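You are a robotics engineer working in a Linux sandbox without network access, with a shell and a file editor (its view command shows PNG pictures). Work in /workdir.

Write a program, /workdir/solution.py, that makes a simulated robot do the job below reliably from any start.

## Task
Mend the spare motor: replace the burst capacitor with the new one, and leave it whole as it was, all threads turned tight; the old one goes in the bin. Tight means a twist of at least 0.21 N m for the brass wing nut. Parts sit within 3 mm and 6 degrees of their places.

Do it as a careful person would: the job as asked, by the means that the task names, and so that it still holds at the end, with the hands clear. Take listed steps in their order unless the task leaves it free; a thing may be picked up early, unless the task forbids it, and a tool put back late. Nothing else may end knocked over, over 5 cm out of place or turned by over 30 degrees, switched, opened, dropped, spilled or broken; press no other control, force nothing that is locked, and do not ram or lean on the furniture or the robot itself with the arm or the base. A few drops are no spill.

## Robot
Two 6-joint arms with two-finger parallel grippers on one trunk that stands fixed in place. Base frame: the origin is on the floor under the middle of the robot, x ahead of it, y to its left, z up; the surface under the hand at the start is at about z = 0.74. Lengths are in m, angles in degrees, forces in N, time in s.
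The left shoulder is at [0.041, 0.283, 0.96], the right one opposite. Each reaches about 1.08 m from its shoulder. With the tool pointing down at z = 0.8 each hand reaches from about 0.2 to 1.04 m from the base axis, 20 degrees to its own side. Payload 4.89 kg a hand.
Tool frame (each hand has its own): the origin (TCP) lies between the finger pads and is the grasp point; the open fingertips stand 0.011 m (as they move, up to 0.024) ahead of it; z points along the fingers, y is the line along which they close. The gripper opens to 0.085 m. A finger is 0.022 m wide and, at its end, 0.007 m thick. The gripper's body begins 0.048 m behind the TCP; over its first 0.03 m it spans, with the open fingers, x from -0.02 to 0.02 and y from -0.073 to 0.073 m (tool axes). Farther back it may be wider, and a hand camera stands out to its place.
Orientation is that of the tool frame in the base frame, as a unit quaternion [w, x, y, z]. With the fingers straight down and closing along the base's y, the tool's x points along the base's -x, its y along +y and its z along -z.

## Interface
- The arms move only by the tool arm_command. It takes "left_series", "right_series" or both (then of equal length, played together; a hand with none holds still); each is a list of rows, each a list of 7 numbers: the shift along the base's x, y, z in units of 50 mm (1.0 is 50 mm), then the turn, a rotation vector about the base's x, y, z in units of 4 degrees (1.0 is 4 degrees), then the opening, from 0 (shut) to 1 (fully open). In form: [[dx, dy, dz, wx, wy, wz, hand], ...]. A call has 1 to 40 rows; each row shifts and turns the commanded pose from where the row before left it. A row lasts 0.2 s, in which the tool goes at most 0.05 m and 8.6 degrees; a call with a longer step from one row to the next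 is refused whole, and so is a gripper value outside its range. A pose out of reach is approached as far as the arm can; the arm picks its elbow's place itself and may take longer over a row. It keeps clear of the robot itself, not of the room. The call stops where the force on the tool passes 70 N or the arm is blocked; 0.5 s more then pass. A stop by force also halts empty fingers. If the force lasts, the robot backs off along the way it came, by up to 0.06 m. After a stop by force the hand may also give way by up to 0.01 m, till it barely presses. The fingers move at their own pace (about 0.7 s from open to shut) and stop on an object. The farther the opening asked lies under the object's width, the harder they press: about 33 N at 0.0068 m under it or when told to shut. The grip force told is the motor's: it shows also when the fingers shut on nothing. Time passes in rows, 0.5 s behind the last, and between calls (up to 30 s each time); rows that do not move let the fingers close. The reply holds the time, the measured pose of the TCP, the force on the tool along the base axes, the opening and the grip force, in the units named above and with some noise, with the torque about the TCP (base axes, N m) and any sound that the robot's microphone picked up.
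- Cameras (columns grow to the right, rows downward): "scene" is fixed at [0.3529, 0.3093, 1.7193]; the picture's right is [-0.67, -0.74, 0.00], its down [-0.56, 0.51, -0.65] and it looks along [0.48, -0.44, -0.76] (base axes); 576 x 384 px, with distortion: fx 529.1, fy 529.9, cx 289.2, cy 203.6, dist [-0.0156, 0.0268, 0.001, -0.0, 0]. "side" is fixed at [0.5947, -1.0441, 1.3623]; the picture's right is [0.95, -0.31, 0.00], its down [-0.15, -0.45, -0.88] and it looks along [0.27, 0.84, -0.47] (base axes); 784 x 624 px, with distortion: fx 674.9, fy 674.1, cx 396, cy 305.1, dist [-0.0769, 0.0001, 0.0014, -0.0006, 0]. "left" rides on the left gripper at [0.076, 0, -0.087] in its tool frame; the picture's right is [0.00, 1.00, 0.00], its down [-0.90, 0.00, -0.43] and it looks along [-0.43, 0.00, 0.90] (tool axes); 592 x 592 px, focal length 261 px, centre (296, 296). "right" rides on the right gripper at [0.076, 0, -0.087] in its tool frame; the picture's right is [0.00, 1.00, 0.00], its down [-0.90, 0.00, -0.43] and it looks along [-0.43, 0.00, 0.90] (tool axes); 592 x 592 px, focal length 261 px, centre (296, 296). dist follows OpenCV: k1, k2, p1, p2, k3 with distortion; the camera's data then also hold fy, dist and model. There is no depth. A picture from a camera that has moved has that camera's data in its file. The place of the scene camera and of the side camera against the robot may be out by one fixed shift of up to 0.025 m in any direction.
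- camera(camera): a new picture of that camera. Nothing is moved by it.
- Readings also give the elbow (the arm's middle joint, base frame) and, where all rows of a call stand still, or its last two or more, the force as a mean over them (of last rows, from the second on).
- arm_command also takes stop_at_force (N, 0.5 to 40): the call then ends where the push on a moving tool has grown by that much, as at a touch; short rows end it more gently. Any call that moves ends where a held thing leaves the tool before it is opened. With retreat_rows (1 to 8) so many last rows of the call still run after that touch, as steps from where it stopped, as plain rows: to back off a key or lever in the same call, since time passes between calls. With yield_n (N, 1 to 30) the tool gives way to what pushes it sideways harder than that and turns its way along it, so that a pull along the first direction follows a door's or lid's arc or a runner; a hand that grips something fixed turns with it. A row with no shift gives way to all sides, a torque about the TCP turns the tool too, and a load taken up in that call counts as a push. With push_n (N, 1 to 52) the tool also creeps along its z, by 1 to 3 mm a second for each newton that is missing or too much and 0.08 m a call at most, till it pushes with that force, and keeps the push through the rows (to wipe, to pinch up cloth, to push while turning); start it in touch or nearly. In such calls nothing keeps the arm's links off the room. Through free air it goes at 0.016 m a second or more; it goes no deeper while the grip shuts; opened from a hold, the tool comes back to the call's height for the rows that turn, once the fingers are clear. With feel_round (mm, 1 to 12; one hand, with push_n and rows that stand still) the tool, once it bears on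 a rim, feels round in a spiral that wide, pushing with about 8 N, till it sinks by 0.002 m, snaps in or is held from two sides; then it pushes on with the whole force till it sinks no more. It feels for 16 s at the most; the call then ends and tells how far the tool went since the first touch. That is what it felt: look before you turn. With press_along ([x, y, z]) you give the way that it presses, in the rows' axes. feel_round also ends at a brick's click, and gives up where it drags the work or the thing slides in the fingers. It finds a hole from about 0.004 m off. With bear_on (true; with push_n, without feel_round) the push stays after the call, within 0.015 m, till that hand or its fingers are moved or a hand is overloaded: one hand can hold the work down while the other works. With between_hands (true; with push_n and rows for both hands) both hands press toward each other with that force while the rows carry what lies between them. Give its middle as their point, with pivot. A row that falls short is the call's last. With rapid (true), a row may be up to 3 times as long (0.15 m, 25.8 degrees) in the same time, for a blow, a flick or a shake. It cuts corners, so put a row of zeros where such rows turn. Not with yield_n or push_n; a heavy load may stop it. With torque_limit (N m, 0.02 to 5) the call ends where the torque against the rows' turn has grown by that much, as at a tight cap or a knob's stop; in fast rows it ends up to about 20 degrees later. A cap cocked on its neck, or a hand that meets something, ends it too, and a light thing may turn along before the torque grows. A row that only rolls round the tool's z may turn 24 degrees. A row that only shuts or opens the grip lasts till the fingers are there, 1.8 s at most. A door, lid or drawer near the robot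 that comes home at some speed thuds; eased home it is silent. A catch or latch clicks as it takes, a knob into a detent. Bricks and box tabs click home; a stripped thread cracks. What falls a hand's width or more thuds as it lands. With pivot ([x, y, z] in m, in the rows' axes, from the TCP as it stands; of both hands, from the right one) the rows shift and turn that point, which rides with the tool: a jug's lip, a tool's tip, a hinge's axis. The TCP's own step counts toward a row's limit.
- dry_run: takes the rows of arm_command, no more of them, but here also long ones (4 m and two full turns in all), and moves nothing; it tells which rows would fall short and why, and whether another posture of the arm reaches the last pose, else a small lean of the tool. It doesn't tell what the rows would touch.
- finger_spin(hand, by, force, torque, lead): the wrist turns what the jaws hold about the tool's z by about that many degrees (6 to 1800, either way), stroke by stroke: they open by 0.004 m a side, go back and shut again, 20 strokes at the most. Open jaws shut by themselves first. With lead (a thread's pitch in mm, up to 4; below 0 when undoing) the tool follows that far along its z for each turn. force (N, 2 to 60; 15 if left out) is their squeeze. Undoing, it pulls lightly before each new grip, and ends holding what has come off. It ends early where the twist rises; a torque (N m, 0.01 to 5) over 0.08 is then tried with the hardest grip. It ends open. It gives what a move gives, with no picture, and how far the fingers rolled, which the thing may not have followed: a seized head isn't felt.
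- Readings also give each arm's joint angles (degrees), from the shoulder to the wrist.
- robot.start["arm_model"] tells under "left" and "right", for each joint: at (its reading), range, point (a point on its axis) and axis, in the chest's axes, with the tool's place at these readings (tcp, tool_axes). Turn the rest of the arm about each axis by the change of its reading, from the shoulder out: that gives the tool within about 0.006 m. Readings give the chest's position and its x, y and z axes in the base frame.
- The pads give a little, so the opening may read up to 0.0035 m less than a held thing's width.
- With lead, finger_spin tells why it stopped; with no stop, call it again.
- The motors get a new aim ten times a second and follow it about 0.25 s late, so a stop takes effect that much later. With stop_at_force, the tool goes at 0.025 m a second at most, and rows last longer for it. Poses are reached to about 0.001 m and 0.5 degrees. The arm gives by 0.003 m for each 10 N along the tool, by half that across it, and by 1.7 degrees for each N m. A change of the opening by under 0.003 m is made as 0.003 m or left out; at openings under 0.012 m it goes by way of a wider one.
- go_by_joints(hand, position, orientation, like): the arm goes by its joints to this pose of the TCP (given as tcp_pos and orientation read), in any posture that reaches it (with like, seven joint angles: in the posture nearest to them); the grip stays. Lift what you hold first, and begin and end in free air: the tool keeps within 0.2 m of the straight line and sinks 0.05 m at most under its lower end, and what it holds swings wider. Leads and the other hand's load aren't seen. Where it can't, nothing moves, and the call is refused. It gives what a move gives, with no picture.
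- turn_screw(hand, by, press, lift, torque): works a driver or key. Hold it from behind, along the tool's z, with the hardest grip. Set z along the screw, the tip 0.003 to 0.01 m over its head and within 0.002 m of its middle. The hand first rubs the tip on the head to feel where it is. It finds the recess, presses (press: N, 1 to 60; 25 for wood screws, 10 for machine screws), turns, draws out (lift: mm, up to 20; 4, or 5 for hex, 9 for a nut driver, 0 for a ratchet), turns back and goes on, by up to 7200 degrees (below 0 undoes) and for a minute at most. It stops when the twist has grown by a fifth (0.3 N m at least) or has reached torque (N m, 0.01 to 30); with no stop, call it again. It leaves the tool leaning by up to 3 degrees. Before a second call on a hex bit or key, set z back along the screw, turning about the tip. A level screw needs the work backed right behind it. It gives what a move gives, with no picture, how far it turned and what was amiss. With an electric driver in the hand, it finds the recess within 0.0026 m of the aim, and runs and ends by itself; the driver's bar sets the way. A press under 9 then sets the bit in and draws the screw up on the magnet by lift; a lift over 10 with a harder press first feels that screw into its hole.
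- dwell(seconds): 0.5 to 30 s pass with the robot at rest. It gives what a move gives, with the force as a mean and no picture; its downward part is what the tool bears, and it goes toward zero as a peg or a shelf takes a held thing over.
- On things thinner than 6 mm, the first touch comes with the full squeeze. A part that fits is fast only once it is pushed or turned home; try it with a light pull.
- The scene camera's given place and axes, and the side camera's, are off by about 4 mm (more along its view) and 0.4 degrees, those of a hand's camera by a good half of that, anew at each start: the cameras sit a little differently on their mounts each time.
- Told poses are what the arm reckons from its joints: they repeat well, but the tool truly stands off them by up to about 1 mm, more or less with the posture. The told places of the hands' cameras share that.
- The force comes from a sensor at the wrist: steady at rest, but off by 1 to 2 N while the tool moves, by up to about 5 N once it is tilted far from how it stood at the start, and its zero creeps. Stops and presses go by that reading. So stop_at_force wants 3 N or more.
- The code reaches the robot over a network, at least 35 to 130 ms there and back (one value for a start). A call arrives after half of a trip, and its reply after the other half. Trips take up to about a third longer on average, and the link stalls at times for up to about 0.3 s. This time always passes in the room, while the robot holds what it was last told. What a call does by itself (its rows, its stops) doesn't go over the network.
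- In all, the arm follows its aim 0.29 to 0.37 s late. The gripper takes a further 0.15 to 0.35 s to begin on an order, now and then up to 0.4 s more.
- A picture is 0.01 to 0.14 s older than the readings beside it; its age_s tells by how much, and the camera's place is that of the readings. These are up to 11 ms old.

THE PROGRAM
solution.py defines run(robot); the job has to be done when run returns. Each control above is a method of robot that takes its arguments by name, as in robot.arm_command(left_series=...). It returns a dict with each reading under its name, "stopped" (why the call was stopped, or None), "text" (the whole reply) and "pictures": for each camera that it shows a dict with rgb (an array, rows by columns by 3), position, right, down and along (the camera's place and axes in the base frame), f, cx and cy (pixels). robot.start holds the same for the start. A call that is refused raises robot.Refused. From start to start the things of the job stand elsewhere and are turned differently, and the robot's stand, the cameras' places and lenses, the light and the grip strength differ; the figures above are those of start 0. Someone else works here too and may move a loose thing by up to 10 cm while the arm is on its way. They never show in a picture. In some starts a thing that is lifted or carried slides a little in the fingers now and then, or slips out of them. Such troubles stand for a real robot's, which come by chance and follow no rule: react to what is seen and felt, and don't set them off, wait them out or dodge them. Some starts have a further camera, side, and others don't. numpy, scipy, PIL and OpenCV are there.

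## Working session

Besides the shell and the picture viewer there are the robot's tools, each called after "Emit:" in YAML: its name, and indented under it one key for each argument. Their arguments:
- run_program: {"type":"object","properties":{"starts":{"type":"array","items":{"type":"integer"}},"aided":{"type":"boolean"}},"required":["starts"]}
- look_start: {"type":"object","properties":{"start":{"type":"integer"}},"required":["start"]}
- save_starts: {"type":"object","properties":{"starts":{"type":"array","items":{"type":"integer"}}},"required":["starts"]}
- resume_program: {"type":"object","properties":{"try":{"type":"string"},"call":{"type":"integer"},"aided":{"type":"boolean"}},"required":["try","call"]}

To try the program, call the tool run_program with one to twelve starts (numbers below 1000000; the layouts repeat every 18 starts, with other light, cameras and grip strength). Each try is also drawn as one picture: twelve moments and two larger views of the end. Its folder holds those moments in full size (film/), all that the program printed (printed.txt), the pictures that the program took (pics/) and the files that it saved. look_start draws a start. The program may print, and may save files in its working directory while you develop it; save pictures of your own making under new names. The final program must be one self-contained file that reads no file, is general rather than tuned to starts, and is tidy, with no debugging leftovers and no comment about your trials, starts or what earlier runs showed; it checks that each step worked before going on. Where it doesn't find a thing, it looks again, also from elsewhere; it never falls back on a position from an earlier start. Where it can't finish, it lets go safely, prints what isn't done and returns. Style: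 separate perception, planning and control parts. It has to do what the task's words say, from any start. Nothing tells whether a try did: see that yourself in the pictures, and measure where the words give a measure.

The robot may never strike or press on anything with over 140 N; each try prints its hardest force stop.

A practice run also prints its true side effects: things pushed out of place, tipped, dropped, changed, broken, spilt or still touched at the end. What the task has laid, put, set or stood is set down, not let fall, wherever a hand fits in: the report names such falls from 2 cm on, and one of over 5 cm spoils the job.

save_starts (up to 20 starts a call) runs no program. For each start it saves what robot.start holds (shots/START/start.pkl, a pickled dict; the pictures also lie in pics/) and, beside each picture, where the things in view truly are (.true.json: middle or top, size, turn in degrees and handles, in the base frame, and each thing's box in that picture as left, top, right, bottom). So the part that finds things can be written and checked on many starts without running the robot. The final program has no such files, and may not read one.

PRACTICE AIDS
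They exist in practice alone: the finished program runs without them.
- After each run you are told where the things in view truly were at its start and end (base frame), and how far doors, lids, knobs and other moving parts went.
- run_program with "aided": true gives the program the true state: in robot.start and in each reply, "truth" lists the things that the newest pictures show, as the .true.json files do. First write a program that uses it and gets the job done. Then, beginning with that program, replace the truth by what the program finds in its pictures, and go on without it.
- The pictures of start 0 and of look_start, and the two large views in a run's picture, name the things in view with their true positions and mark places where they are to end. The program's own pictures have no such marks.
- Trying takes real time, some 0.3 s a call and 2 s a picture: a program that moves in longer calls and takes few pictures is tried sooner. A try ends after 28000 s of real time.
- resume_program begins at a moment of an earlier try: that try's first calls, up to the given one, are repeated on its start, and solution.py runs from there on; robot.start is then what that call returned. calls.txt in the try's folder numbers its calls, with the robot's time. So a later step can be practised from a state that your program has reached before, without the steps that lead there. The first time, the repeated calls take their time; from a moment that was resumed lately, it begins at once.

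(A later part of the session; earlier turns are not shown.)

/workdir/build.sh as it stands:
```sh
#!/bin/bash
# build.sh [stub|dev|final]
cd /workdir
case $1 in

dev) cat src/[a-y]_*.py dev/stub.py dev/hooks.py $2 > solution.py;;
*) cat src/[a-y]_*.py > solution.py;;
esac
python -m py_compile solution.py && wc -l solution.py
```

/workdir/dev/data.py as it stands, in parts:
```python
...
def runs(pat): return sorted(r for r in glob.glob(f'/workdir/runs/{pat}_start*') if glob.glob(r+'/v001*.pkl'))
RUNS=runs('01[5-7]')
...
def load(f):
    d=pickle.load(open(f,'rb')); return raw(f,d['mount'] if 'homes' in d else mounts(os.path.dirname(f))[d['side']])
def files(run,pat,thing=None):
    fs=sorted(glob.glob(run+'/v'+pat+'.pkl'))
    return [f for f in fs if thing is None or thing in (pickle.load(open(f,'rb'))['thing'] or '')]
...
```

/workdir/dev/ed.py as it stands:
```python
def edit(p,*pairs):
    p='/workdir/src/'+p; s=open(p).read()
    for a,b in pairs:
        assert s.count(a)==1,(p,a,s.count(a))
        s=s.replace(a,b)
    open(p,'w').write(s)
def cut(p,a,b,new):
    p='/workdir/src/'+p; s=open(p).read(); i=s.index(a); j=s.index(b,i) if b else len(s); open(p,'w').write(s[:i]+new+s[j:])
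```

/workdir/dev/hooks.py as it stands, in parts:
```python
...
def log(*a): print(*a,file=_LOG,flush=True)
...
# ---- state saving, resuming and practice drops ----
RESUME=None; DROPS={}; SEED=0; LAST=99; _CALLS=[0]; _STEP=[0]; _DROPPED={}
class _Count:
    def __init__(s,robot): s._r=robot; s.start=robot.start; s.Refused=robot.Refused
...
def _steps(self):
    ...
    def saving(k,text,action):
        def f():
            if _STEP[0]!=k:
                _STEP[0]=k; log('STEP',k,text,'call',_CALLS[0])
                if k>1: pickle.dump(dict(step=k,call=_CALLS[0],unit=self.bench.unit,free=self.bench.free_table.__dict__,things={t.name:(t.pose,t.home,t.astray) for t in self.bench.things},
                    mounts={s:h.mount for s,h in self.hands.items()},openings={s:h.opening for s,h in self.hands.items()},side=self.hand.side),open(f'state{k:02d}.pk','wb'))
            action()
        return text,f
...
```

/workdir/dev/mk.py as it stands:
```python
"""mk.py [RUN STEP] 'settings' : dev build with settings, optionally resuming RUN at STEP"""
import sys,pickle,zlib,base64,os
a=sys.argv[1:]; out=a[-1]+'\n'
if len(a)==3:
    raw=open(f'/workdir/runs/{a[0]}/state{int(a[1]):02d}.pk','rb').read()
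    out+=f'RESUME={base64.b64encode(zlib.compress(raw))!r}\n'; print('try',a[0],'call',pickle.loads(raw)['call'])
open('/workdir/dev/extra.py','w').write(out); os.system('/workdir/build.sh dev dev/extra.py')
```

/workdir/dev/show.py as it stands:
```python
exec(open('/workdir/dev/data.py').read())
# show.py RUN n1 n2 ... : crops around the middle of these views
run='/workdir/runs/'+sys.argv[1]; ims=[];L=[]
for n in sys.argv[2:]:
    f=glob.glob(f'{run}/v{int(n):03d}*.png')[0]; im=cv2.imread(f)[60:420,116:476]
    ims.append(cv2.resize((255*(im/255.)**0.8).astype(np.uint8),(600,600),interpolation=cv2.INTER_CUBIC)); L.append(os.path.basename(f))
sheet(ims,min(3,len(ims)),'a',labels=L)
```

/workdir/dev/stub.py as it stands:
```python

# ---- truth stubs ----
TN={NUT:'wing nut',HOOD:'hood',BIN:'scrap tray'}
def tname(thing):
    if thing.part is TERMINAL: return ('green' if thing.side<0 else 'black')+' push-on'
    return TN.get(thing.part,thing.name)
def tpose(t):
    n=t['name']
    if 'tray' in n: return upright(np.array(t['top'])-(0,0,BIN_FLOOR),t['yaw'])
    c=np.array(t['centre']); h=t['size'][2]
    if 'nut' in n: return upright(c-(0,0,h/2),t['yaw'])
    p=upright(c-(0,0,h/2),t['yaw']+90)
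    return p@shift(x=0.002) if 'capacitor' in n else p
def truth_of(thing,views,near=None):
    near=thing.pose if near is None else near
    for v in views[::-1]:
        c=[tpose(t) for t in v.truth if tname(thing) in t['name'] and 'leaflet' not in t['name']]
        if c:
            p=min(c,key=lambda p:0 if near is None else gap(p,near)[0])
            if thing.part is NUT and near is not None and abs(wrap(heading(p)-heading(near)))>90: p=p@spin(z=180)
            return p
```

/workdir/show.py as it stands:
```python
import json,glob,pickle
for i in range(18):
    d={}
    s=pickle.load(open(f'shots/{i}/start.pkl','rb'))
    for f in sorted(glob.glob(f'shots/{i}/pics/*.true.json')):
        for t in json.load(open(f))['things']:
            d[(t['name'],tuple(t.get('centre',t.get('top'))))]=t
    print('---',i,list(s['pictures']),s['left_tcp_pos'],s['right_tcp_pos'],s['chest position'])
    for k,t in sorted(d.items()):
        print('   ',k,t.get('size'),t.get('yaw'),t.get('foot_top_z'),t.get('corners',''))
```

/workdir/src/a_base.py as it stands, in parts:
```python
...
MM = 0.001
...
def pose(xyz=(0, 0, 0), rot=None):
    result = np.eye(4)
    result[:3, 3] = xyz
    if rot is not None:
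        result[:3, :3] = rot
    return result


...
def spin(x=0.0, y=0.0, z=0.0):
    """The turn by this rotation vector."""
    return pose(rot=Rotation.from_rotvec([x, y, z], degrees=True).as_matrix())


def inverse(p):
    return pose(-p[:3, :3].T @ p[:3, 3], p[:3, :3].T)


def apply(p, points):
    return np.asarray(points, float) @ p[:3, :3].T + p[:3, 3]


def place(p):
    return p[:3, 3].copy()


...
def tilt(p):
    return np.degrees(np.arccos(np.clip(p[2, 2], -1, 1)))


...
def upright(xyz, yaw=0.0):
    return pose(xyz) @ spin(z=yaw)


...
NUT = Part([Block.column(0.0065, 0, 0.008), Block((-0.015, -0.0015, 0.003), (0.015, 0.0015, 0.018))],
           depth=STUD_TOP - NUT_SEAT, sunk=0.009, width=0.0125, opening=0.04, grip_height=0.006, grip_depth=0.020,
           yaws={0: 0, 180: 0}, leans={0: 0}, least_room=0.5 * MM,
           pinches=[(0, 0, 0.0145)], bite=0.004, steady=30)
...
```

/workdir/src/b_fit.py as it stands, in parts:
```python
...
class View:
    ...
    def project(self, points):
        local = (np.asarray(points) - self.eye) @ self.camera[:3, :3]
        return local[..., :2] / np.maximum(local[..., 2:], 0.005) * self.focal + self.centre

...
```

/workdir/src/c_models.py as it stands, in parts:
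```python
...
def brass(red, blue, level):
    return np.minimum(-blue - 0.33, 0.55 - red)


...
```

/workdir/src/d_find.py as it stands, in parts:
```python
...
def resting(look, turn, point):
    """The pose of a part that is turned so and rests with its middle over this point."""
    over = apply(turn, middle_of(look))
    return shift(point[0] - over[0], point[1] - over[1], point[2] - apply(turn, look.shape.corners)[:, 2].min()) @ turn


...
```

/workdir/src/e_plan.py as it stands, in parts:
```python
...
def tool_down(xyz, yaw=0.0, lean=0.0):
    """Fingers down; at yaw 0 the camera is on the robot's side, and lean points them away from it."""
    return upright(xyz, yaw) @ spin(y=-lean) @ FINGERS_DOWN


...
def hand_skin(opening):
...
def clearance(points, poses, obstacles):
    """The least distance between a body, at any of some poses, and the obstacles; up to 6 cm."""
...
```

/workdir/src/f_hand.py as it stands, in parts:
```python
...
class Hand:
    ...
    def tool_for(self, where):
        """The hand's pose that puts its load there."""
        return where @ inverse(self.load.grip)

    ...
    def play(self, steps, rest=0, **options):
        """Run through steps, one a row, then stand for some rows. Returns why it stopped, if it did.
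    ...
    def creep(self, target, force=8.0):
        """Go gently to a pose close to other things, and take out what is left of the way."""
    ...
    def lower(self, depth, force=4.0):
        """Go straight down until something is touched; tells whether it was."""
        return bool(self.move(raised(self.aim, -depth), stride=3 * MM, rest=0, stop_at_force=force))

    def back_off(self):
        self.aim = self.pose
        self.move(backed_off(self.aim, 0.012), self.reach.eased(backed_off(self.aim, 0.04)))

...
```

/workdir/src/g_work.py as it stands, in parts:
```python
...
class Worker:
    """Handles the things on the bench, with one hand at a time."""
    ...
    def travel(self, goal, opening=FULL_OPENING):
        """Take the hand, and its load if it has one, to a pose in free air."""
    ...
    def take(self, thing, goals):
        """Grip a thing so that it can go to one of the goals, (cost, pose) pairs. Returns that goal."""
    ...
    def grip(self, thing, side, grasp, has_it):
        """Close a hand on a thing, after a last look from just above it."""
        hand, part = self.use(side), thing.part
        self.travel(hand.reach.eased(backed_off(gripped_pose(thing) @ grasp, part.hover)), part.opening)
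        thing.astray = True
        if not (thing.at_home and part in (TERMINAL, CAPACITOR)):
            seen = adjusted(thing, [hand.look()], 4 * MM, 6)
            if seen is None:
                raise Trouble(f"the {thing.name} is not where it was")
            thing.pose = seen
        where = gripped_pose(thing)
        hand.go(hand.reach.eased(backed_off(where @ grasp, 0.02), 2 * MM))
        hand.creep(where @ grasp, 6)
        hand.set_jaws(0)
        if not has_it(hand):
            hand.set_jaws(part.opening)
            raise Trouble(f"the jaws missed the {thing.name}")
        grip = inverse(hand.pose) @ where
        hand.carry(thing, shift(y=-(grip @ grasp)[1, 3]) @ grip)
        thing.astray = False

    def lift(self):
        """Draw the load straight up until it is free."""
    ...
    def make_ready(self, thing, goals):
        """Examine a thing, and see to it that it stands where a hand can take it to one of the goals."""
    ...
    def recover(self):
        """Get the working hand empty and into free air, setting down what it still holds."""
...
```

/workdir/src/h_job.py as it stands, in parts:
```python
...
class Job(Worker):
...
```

```bash
cd /workdir && awk '/DROP right/{f=1} /STEP 13/{f=0} f' runs/028_start2/log.txt | grep -v "travel p=" | cut -c1-250 | head -30; python dev/show.py 028_start2 15 16 17 18 19 20
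```

```text
  DROP right wing nut [ 632.8 -108.9  937.2] y-0.3 t0 row 8/25 unit frame [-123. -108.  195.]
  TROUBLE the right wing nut slipped out of the fingers
836 r recover>back_off p=[ 633.  -109.1 1002.8] e=[ 0.  -0.1  0.1] yaw=-0.3 lean=[ 0.3 -0.5] F=[1.4, -1.6, 0.3] Mz=-0.02 w=0.0   
  LOOK 004_r_fit_nut-examine right wing nut [([0.633, 0.107, 0.749], 0.0, 0), ([0.632, -0.109, 0.749], -9.0, 0)]
  LOOK 005_r_fit_nut-examine right wing nut [([0.633, 0.107, 0.749], 0.0, 0), ([0.632, -0.109, 0.749], -9.0, 0)]
  find right wing nut (0.015, 0.015) [ 633.5 -109.   741.1] y-8.8 t1 [0.67, 0.23, 0.23] 0.7s ERR [1.3 0.1 1.1] 0.2
  LOOK 006_r_fit_nut-grip right wing nut [([0.633, 0.107, 0.749], 0.0, 0), ([0.632, -0.109, 0.749], -9.0, 0)]
  adjusted right wing nut [ 633.7 -109.   741.1] y-8.5 t1 [0.65] 0.1s ERR [1.5 0.1 1.1] 0.5
855 r fit_nut>take>grip p=[ 633.3 -108.7  787.4] e=[0.2 0.1 0.3] yaw=-8.5 lean=[-0.7 -1.1] F=[1.1, -1.2, 1.9] Mz=0.01 w=39.7   
857 r fit_nut>take>grip>creep p=[ 633.2 -108.6  767.6] e=[0.1 0.2 0.5] yaw=-8.5 lean=[-0.7 -1.1] F=[1.7, -1.0, 1.7] Mz=0.0 w=39.7   
859 r fit_nut>take>grip>set_jaws p=[ 633.2 -108.6  767.6] e=[0.1 0.2 0.5] yaw=-8.5 lean=[-0.7 -1.1] F=[1.7, -1.1, 1.8] Mz=0.0 w=12.8   
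861 r fit_nut>insert>lift p=[ 633.3 -108.7  787. ] e=[ 0.2  0.1 -0.1] yaw=-8.5 lean=[-0.7 -1.1] F=[1.4, -1.9, 0.2] Mz=0.0 w=12.8 h=-132.4  
  LOOK 007_r_fit_nut-bring right wing nut [([0.633, 0.107, 0.749], 0.0, 0), ([0.756, -0.057, 0.926], 117.0, 2)]
  held right wing nut [ 0.1 -0.1  0.2] 0.5 [0.68, 0.68] 0.1s ERR [ 0.8 -0.7  1.3] 0.1
869 r fit_nut>insert>bring>creep p=[756.2 -57.2 937.1] e=[ 0.8 -0.4  0.5] yaw=118.2 lean=[-0.1 -0.8] F=[1.0, -1.7, 1.7] Mz=0.0 w=12.8 h=17.5  
871 r fit_nut>insert>bring>creep p=[755.6 -56.6 936.6] e=[ 0.2  0.2 -0. ] yaw=118.2 lean=[-0.3  0. ] F=[0.5, -2.0, 1.8] Mz=-0.01 w=12.8 h=17.0  
872 r fit_nut>insert>lower p=[755.5 -56.4 925. ] e=[0. 0. 0.] yaw=118.2 lean=[-0.3  0. ] F=[1.5, -1.2, 2.3] Mz=0.02 w=12.8 h=5.4  the force on the tool changed by as much as was asked; the c
875 r fit_nut>press p=[755.4 -56.4 925. ] e=[0. 0. 0.] yaw=118.2 lean=[-0.3  0. ] F=[0.9, -1.5, 4.1] Mz=0.0 w=12.8 h=5.4  
879 r fit_nut>run_down p=[755.7 -57.4 924.6] e=[0. 0. 0.] yaw=-62.0 lean=[-0.   0.2] F=[1.0, -1.9, 5.7] Mz=0.03 w=12.8 h=5.0  
882 r fit_nut>run_down>regrip_nut p=[755.6 -57.1 923.3] e=[-0.1  0.3 -1.3] yaw=117.9 lean=[ 0.3 -0. ] F=[1.7, -1.8, 1.4] Mz=-0.01 w=39.7 h=3.7  
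885 r fit_nut>run_down>regrip_nut p=[755.4 -56.8 923.7] e=[-0.1  0.2 -0.1] yaw=117.9 lean=[-0.1  0.2] F=[2.4, -1.6, 1.4] Mz=-0.02 w=12.8 h=4.8  
889 r fit_nut>run_down p=[755.5 -57.3 923.2] e=[0. 0. 0.] yaw=-62.3 lean=[ 0.3 -0.2] F=[-0.9, -2.0, 4.1] Mz=0.02 w=12.8 h=4.3  
892 r fit_nut>run_down>regrip_nut p=[755.8 -57.2 921.2] e=[ 0.3  0.1 -2. ] yaw=117.9 lean=[ 0.7 -0. ] F=[1.0, -1.6, 0.7] Mz=0.0 w=40.0 h=2.3  
895 r fit_nut>run_down>regrip_nut p=[755.4 -56.3 923.1] e=[-0.   0.7 -0.2] yaw=117.9 lean=[-0.1 -0.2] F=[3.7, -0.6, 1.0] Mz=-0.01 w=12.8 h=4.2  
898 r fit_nut>run_down p=[755.9 -57.7 922.6] e=[ 0.5 -0.7 -0.2] yaw=-62.3 lean=[-0. -0.] F=[4.1, -2.6, 0.2] Mz=0.03 w=12.8 h=3.7  
901 r fit_nut>run_down>regrip_nut p=[754.9 -56.9 922.6] e=[-0.5  0.1 -0.2] yaw=117.8 lean=[-0.2 -0.3] F=[1.6, -1.7, 0.4] Mz=-0.01 w=40.0 h=3.7  
903 r fit_nut>run_down>regrip_nut p=[755.4 -56.8 922.7] e=[-0.   0.2  0. ] yaw=117.8 lean=[ 0.3 -0. ] F=[3.1, -1.1, 1.0] Mz=-0.01 w=12.8 h=3.8  
908 r fit_nut>run_down p=[755.9 -57.3 922.4] e=[ 0.5 -0.3  0.2] yaw=-62.1 lean=[ 0.  -0.2] F=[0.9, -2.0, -1.8] Mz=-0.01 w=12.8 h=3.5  
909 r fit_nut>run_down>comes_free p=[755.9 -57.3 922.4] e=[ 0.5 -0.3 -2.8] yaw=-62.1 lean=[ 0.  -0.2] F=[0.2, -2.3, -10.7] Mz=0.0 w=12.8 h=3.5  
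910 r fit_nut>run_down>comes_free p=[755.9 -57.3 922.4] e=[ 0.5 -0.3  0.2] yaw=-62.0 lean=[-0.1 -0.1] F=[-0.7, -2.4, -4.0] Mz=0.0 w=12.8 h=3.5  
```

View /workdir/v/a.png

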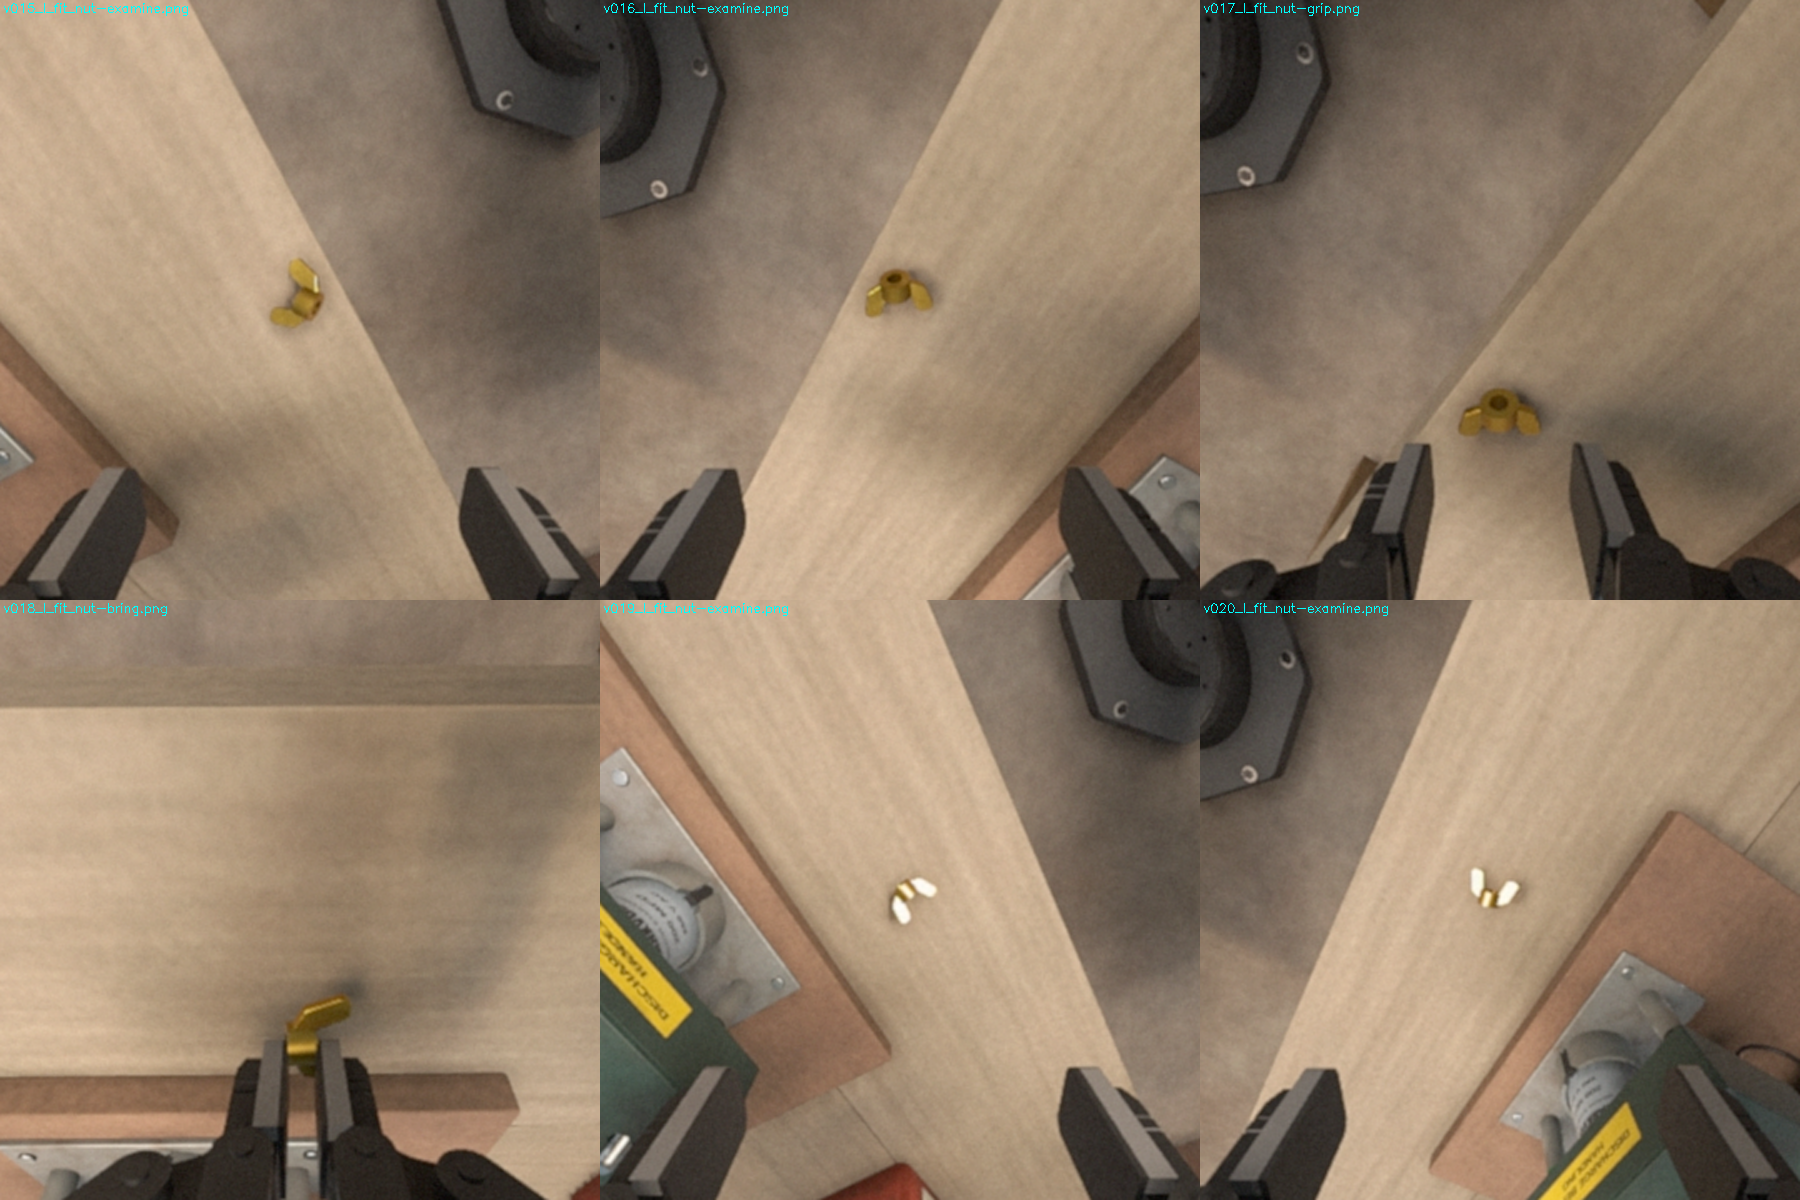

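```bash
cd /workdir && cat > dev/t25.py <<'E'
exec(open('/workdir/dev/data.py').read())
for n in (19,20,25):
    v=load(glob.glob(f'/workdir/runs/028_start2/v{n:03d}*.pkl')[0])
    t=[t for t in v.truth if 'nut' in t['name']][0]
    p=v.project(np.array(t['centre'])).astype(int); c=v.rgb[p[1]-15:p[1]+15,p[0]-15:p[0]+15].reshape(-1,3)
    print(t); print(c[np.argsort(-c.sum(1).astype(int))[[0,20,50,80,120,400]]].tolist())
# brightest table over the shots
import collections
for r in RUNS+runs('019')+runs('027'):
    fs=files(r,'*survey*')[:3]
    print(r[-11:],[int(np.percentile(cv2.imread(f[:-3]+'png')[:,:,0],90)) for f in fs],end='; ')
E
python dev/t25.py
```

```text
{'name': 'brass wing nut', 'centre': [0.64, 0.062, 0.746], 'size': [0.03, 0.013, 0.018], 'yaw': 13.0, 'tilt': 90, 'foot_top_z': [0.735, 0.757]}
[[255, 254, 246], [252, 251, 243], [254, 248, 238], [250, 248, 236], [250, 238, 222], [178, 155, 122]]
{'name': 'brass wing nut', 'centre': [0.64, 0.062, 0.746], 'size': [0.03, 0.013, 0.018], 'yaw': 13.0, 'tilt': 90, 'foot_top_z': [0.735, 0.757]}
[[255, 252, 236], [255, 251, 231], [254, 249, 230], [250, 248, 231], [250, 240, 218], [182, 151, 118]]
{'name': 'brass wing nut', 'centre': [0.64, 0.062, 0.746], 'size': [0.03, 0.013, 0.018], 'yaw': 13.0, 'tilt': 90, 'foot_top_z': [0.735, 0.757]}
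[[250, 249, 239], [248, 244, 235], [246, 245, 232], [247, 242, 230], [244, 240, 224], [177, 147, 116]]
015_start15 [176, 171, 164]; /016_start0 [139, 129, 130]; 016_start11 [147, 148, 147]; 016_start17 [126, 123, 131]; /016_start2 [140, 141, 132]; /016_start5 [130, 128, 136]; /016_start8 [124, 136, 120]; /017_start1 [150, 143, 136]; 017_start10 [127, 141, 128]; 017_start12 [125, 152, 129]; 017_start13 [175, 166, 178]; 017_start14 [122, 128, 124]; 017_start17 [126, 122, 130]; /017_start2 [140, 141, 132]; /017_start3 [121, 126, 120]; /017_start6 [128, 119, 118]; /017_start7 [133, 122, 146]; /017_start8 [124, 136, 120]; /017_start9 [121, 127, 131]; /019_start0 [190, 141, 153]; /019_start1 [160, 161, 173]; 019_start11 [208, 174, 153]; 019_start15 [187, 184, 169]; /019_start5 [158, 145, 158]; /019_start8 [167, 119, 137]; /027_start2 [162, 149, 132]; /027_start3 [159, 132, 123]; /027_start4 [140, 138, 130]; /027_start5 [157, 144, 158]; 
```

```bash
cd /workdir && python - <<'E'
exec(open('dev/ed.py').read())
edit('c_models.py',("""    return np.minimum(-blue - 0.33, 0.55 - red)
""","""    glare = level + blue - 5.42
    return np.maximum(np.minimum(-blue - 0.33, 0.55 - red), glare)
"""))
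edit('g_work.py',("""        hand.creep(where @ grasp, 6)
""","""        hand.creep(where @ grasp, 6)
        if clearance(hand_skin(part.opening), [where @ grasp], self.bench.ground) < 2 * MM:
            hand.lower(4 * MM)
"""))
p='/workdir/dev/hooks.py'; s=open(p).read()
a=s.index("            if _STEP[0]!=k:"); b=s.index("            action()")
s=s[:a]+"""            _TRY[k]=_TRY.get(k,-1)+1; _STEP[0]=k; n=k+20*_TRY[k]; log('STEP',k,text,'call',_CALLS[0],'state',n)
            if k>1: pickle.dump(dict(step=k,call=_CALLS[0],unit=self.bench.unit,free=self.bench.free_table.__dict__,things={t.name:(t.pose,t.home,t.astray) for t in self.bench.things},
                    mounts={s:h.mount for s,h in self.hands.items()},openings={s:h.opening for s,h in self.hands.items()},side=self.hand.side),open(f'state{n:02d}.pk','wb'))
"""+s[b:]
s=s.replace("_DROPPED={}\n","_DROPPED={}; _TRY={}\n",1)
open(p,'w').write(s)
E
cat > dev/lg.sh <<'E'
#!/bin/bash
# lg.sh RUN PATTERN N : short log from the first match on
awk "/$2/{f=1} f" /workdir/runs/$1/log.txt | grep -v "travel p=\|run_down\|tighten p=\|unscrew" | sed -E 's/ e=\[[^]]*\]//; s/Mz=[-0-9.]+ //; s/the force on the tool changed.*/TOUCH/; s/(fit_nut|make_ready|move_aside)>//g' | cut -c1-${4:-190} | head -${3:-40}
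E
chmod +x dev/lg.sh
python dev/mk.py 028_start2 13 'DROPS={13:1}; FRACS=[0.7]; LAST=13; ATTEMPTS=3'
```

```text
2057 solution.py
try 028_start2 call 416
```

```bash
cd /workdir && sed -n '1,3p;415,418p' runs/028_start2/calls.txt | cut -c1-150; wc -l runs/028_start2/calls.txt
```

```text
1 1.8 s arm_command
2 1.9 s camera
3 3.8 s arm_command
415 1027.5 s arm_command
416 1027.6 s camera
417 1032.6 s arm_command
418 1040.2 s arm_command
668 runs/028_start2/calls.txt
```

Emit:
resume_program:
  try: "028_start2"
  call: 416
  aided: true

```text
start 2: the program ran to its end; ended at 1285 s after 100 calls; force stops 0; side effects: none; picture: runs/029_start2/film.png
truly, at the start (base frame, m): new capacitor middle [0.748, -0.175, 0.789], turned -61.0 degrees; green terminal hood middle [0.755, 0.0, 0.881], turned -90.0 degrees; brass wing nut middle [0.755, 0.056, 0.9], turned -90.0 degrees; brass wing nut middle [0.755, -0.056, 0.9], turned -90.0 degrees; burst capacitor middle [0.753, 0.0, 0.813], turned -90.0 degrees; scrap tray top [0.809, 0.324, 0.744], turned -87.0 degrees; green motor lead middle [0.81, -0.055, 0.829]
truly, at the end (base frame, m): new capacitor middle [0.753, 0.0, 0.813], turned -90.0 degrees; green terminal hood middle [0.755, -0.001, 0.881], turned -90.0 degrees; brass wing nut middle [0.755, 0.056, 0.9], turned 48.0 degrees; brass wing nut middle [0.755, -0.056, 0.9], turned 102.0 degrees; burst capacitor middle [0.818, 0.335, 0.793], turned -89.0 degrees; scrap tray top [0.809, 0.324, 0.744], turned -87.0 degrees
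  drop left wing nut [-56.  80. 196.]
  trouble: the left wing nut slipped out of the fingers 1058
```

```bash
cd /workdir && dev/lg.sh 029_start2 STEP 40
```

```text
STEP 13 tighten the left wing nut call 416 state 13
  LOOK 001_l_fit_nut-examine left wing nut [([0.633, 0.107, 0.749], 0.0, 0), ([0.755, -0.056, 0.9], 102.0, 0)]
  LOOK 002_l_fit_nut-examine left wing nut [([0.633, 0.107, 0.749], 0.0, 0), ([0.755, -0.056, 0.9], 102.0, 0)]
  find left wing nut (0.015, 0.015) [633.  107.  741.2] y0.3 t0 [0.61] 0.2s ERR [-0.  -0.   1.2] 0.3
  LOOK 003_l_fit_nut-grip left wing nut [([0.633, 0.107, 0.749], 0.0, 0), ([0.755, -0.056, 0.9], 102.0, 0)]
  adjusted left wing nut [632.7 107.  741.2] y0.2 t0 [0.53] 0.1s ERR [-0.3  0.   1.2] 0.2
1045 l take>grip p=[633.2 107.2 787.1] yaw=0.1 lean=[-0.2 -0. ] F=[-0.9, 0.1, 0.2] w=40.0   
1047 l take>grip>creep p=[633.1 107.3 767. ] yaw=0.1 lean=[-0.2 -0. ] F=[-0.4, 0.5, -0.1] w=40.0   
1049 l take>grip>set_jaws p=[633.1 107.3 767. ] yaw=0.1 lean=[-0.2 -0. ] F=[-0.8, 0.5, -0.3] w=12.8   
1051 l insert>lift p=[633.  107.2 786.7] yaw=0.1 lean=[-0.2 -0. ] F=[-0.5, 0.3, -0.5] w=12.8 h=-131.9  
  DROP left wing nut [699.4  78.9 937.6] y44.8 t0 row 14/21 unit frame [-56.  80. 196.]
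  TROUBLE the left wing nut slipped out of the fingers
1060 l recover>back_off p=[ 699.6   78.8 1003.7] yaw=44.8 lean=[-0.1 -0.4] F=[-0.4, 0.5, -0.4] w=0.0   
STEP 13 tighten the left wing nut call 430 state 33
  LOOK 004_l_fit_nut-examine left wing nut [([0.644, 0.073, 0.749], -13.0, 0), ([0.755, -0.056, 0.9], 102.0, 0)]
  LOOK 005_l_fit_nut-examine left wing nut [([0.644, 0.073, 0.749], -13.0, 0), ([0.755, -0.056, 0.9], 102.0, 0)]
  find left wing nut (0.015, 0.015) None [0.05, 0.06, 0.04, 0.04] 0.6s 
  find left wing nut (0.13, 0.13) [643.3  72.7 740.9] y-12.7 t5 [0.71, 0.22, 0.16, 0.21, 0.18, 0.32, 0.36, 0.35, 0.34, 0.13, 0.11, 0.14, 0.34, 0.34] 12.0s ERR [-0.1 -0.7  0.9] 0.3
  LOOK 006_l_fit_nut-examine left wing nut [([0.644, 0.073, 0.749], -13.0, 0), ([0.755, -0.056, 0.9], 102.0, 0)]
  LOOK 007_l_fit_nut-examine left wing nut [([0.644, 0.073, 0.749], -13.0, 0), ([0.755, -0.056, 0.9], 102.0, 0)]
  find left wing nut (0.015, 0.015) [643.5  72.4 740.8] y-12.1 t2 [0.51, 0.22, 0.22] 0.8s ERR [-0.2 -0.7  0.8] 0.9
  LOOK 008_l_fit_nut-grip left wing nut [([0.644, 0.073, 0.749], -13.0, 0), ([0.755, -0.056, 0.9], 102.0, 0)]
  adjusted left wing nut [643.2  72.7 740.8] y-12.5 t2 [0.53] 0.1s ERR [-0.5 -0.4  0.8] 0.5
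1100 l take>grip p=[644.4  72.6 786.4] yaw=-12.7 lean=[0.7 1.5] F=[-0.6, 0.8, 0.2] w=40.0   
1102 l take>grip>creep p=[644.1  72.9 766.4] yaw=-12.7 lean=[0.7 1.5] F=[-0.9, 0.5, -0.1] w=40.0   
1104 l take>grip>set_jaws p=[644.1  72.9 766.4] yaw=-12.7 lean=[0.7 1.5] F=[-0.8, 0.7, -0.3] w=12.8   
1106 l insert>lift p=[643.8  73.1 786.1] yaw=-12.7 lean=[0.7 1.5] F=[-0.4, 0.3, -0.3] w=12.8 h=-132.4  
  LOOK 009_l_fit_nut-bring left wing nut [([0.754, 0.056, 0.926], 81.0, 2), ([0.755, -0.056, 0.9], 102.0, 0)]
  held left wing nut [-0.1  0.1 -0. ] 0.5 [0.54, 0.54] 0.1s ERR [ 0.2 -0.4  0.5] 0.6
1114 l insert>bring>creep p=[754.3  55.6 935.1] yaw=82.3 lean=[-0.1  0.2] F=[-0.5, 0.3, -0.4] w=12.8 h=16.6  
1115 l insert>bring>creep p=[755.   55.2 935.1] yaw=82.8 lean=[-0.5 -0.1] F=[-0.5, 0.6, -0.1] w=12.8 h=16.7  
1117 l insert>lower p=[754.8  55.  923.3] yaw=82.8 lean=[-0.4 -0.1] F=[-1.0, 0.2, 0.2] w=12.8 h=4.8  TOUCH
1120 l press p=[754.8  55.  923.3] yaw=82.8 lean=[-0.5 -0.1] F=[-2.1, 0.4, 5.8] w=12.8 h=4.9  
1265 l let_go>set_jaws p=[754.7  55.3 918.2] yaw=-155.5 lean=[-0.2  0.2] F=[-0.9, 0.4, -0.5] w=40.3   
1267 l let_go>back_off p=[754.6  55.2 958.6] yaw=-155.5 lean=[-0.2  0.2] F=[-0.7, 0.7, -0.6] w=40.3   
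  LOOK 010_l_fit_nut-examine left wing nut [([0.755, 0.056, 0.9], 48.0, 0), ([0.755, -0.056, 0.9], 102.0, 0)]
  LOOK 011_l_fit_nut-examine left wing nut [([0.755, 0.056, 0.9], 48.0, 0), ([0.755, -0.056, 0.9], 102.0, 0)]
  find left wing nut (0.015, 0.015) [755.   55.3 890.8] y47.8 t0 [0.59, 0.09, 0.13, 0.09, 0.12, 0.1, 0.1, 0.61] 1.0s ERR [-0.  -0.7 -0.2] -0.2
```

```bash
cd /workdir && cat > dev/x_fall.txt <<'E'
def _steps2(self):
    _steps(self); _STEP[0]=1
    def exp():
        thing={t.name:t for t in self.bench.things}[THING]; rng=_RNG[0]
        goals=[(0,thing.home@spin(z=y)) for y in (range(-120,121,30) if thing.part is NUT else [0])]
        for i,(lean,height) in enumerate(FALLS+[(None,None)]):
            for k in range(3):
                try:
                    if k: self.recover()
                    _MA[0]=0; self.make_ready(thing,goals); print(i,'ready after',_MA[0],'moves; try',k,'t',round(self.hand.reading['time'])); break
                except Trouble: pass
            else: return
            if lean is None: return
            self.take(thing,goals); self.lift(); hand=self.hand
            spot=apply(self.bench.unit,(*SPOT,height)); turn=tool_down((0,0,0),rng.uniform(-YAW,YAW),lean)
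            where=turn@hand.load.grip; where=resting(thing.look,pose(rot=where[:3,:3]),spot)
            self.travel(hand.tool_for(where)); hand.load=None; hand.play([0.085],4); log('  DROP',i); hand.back_off()
            thing.pose,thing.astray=upright((*spot[:2],self.bench.table_z)),True
    return [('exp',exp)]
Job.steps=_steps2
_MA=[0]; _ma0=Worker.move_aside
def _ma(self,thing): _MA[0]+=1; print('    move_aside tilt',round(tilt(thing.pose)),np.round(apply(inverse(self.bench.unit),place(thing.pose))*1000)); return _ma0(self,thing)
Worker.move_aside=_ma
ATTEMPTS=1
E
python dev/mk.py 027_start2 13 "$(cat dev/x_fall.txt)
THING='left wing nut'; SPOT=(-0.11,0.08); YAW=50; FALLS=[(65,0.05),(70,0.06),(65,0.07),(70,0.05),(60,0.08),(70,0.07)]"
```

```text
2081 solution.py
try 027_start2 call 400
```

Emit:
resume_program:
  try: "027_start2"
  call: 400
  aided: true

```text
start 2: the program ran to its end; ended at 1053 s after 29 calls; force stops 0; side effects: none; picture: runs/030_start2/film.png
truly, at the start (base frame, m): new capacitor middle [0.748, -0.175, 0.789], turned -61.0 degrees; green terminal hood middle [0.755, 0.0, 0.881], turned -90.0 degrees; brass wing nut middle [0.755, 0.056, 0.9], turned -90.0 degrees; brass wing nut middle [0.755, -0.056, 0.9], turned -90.0 degrees; burst capacitor middle [0.753, 0.0, 0.813], turned -90.0 degrees; scrap tray top [0.809, 0.324, 0.744], turned -87.0 degrees; green motor lead middle [0.81, -0.055, 0.829]
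truly, at the end (base frame, m): new capacitor middle [0.753, 0.0, 0.813], turned -90.0 degrees; green terminal hood middle [0.755, -0.001, 0.881], turned -90.0 degrees; brass wing nut middle [0.671, 0.074, 0.745], turned -7.0 degrees; brass wing nut middle [0.755, -0.056, 0.9], turned 92.0 degrees; burst capacitor middle [0.818, 0.335, 0.793], turned -89.0 degrees; scrap tray top [0.809, 0.324, 0.744], turned -87.0 degrees; black motor lead middle [0.811, 0.049, 0.824]; green motor lead middle [0.811, -0.053, 0.826]; bin middle [0.809, 0.324, 0.765], turned -87.0 degrees
0 ready after 0 moves; try 0 t 1007
    move_aside tilt 118 [-87.  82.   8.]
  trouble: no hand can get at the left wing nut 1031
    move_aside tilt 119 [-87.  82.   9.]
  trouble: no hand can get at the left wing nut 1039
    move_aside tilt 119 [-87.  81.   9.]
  trouble: no hand can get at the left wing nut 1047
```

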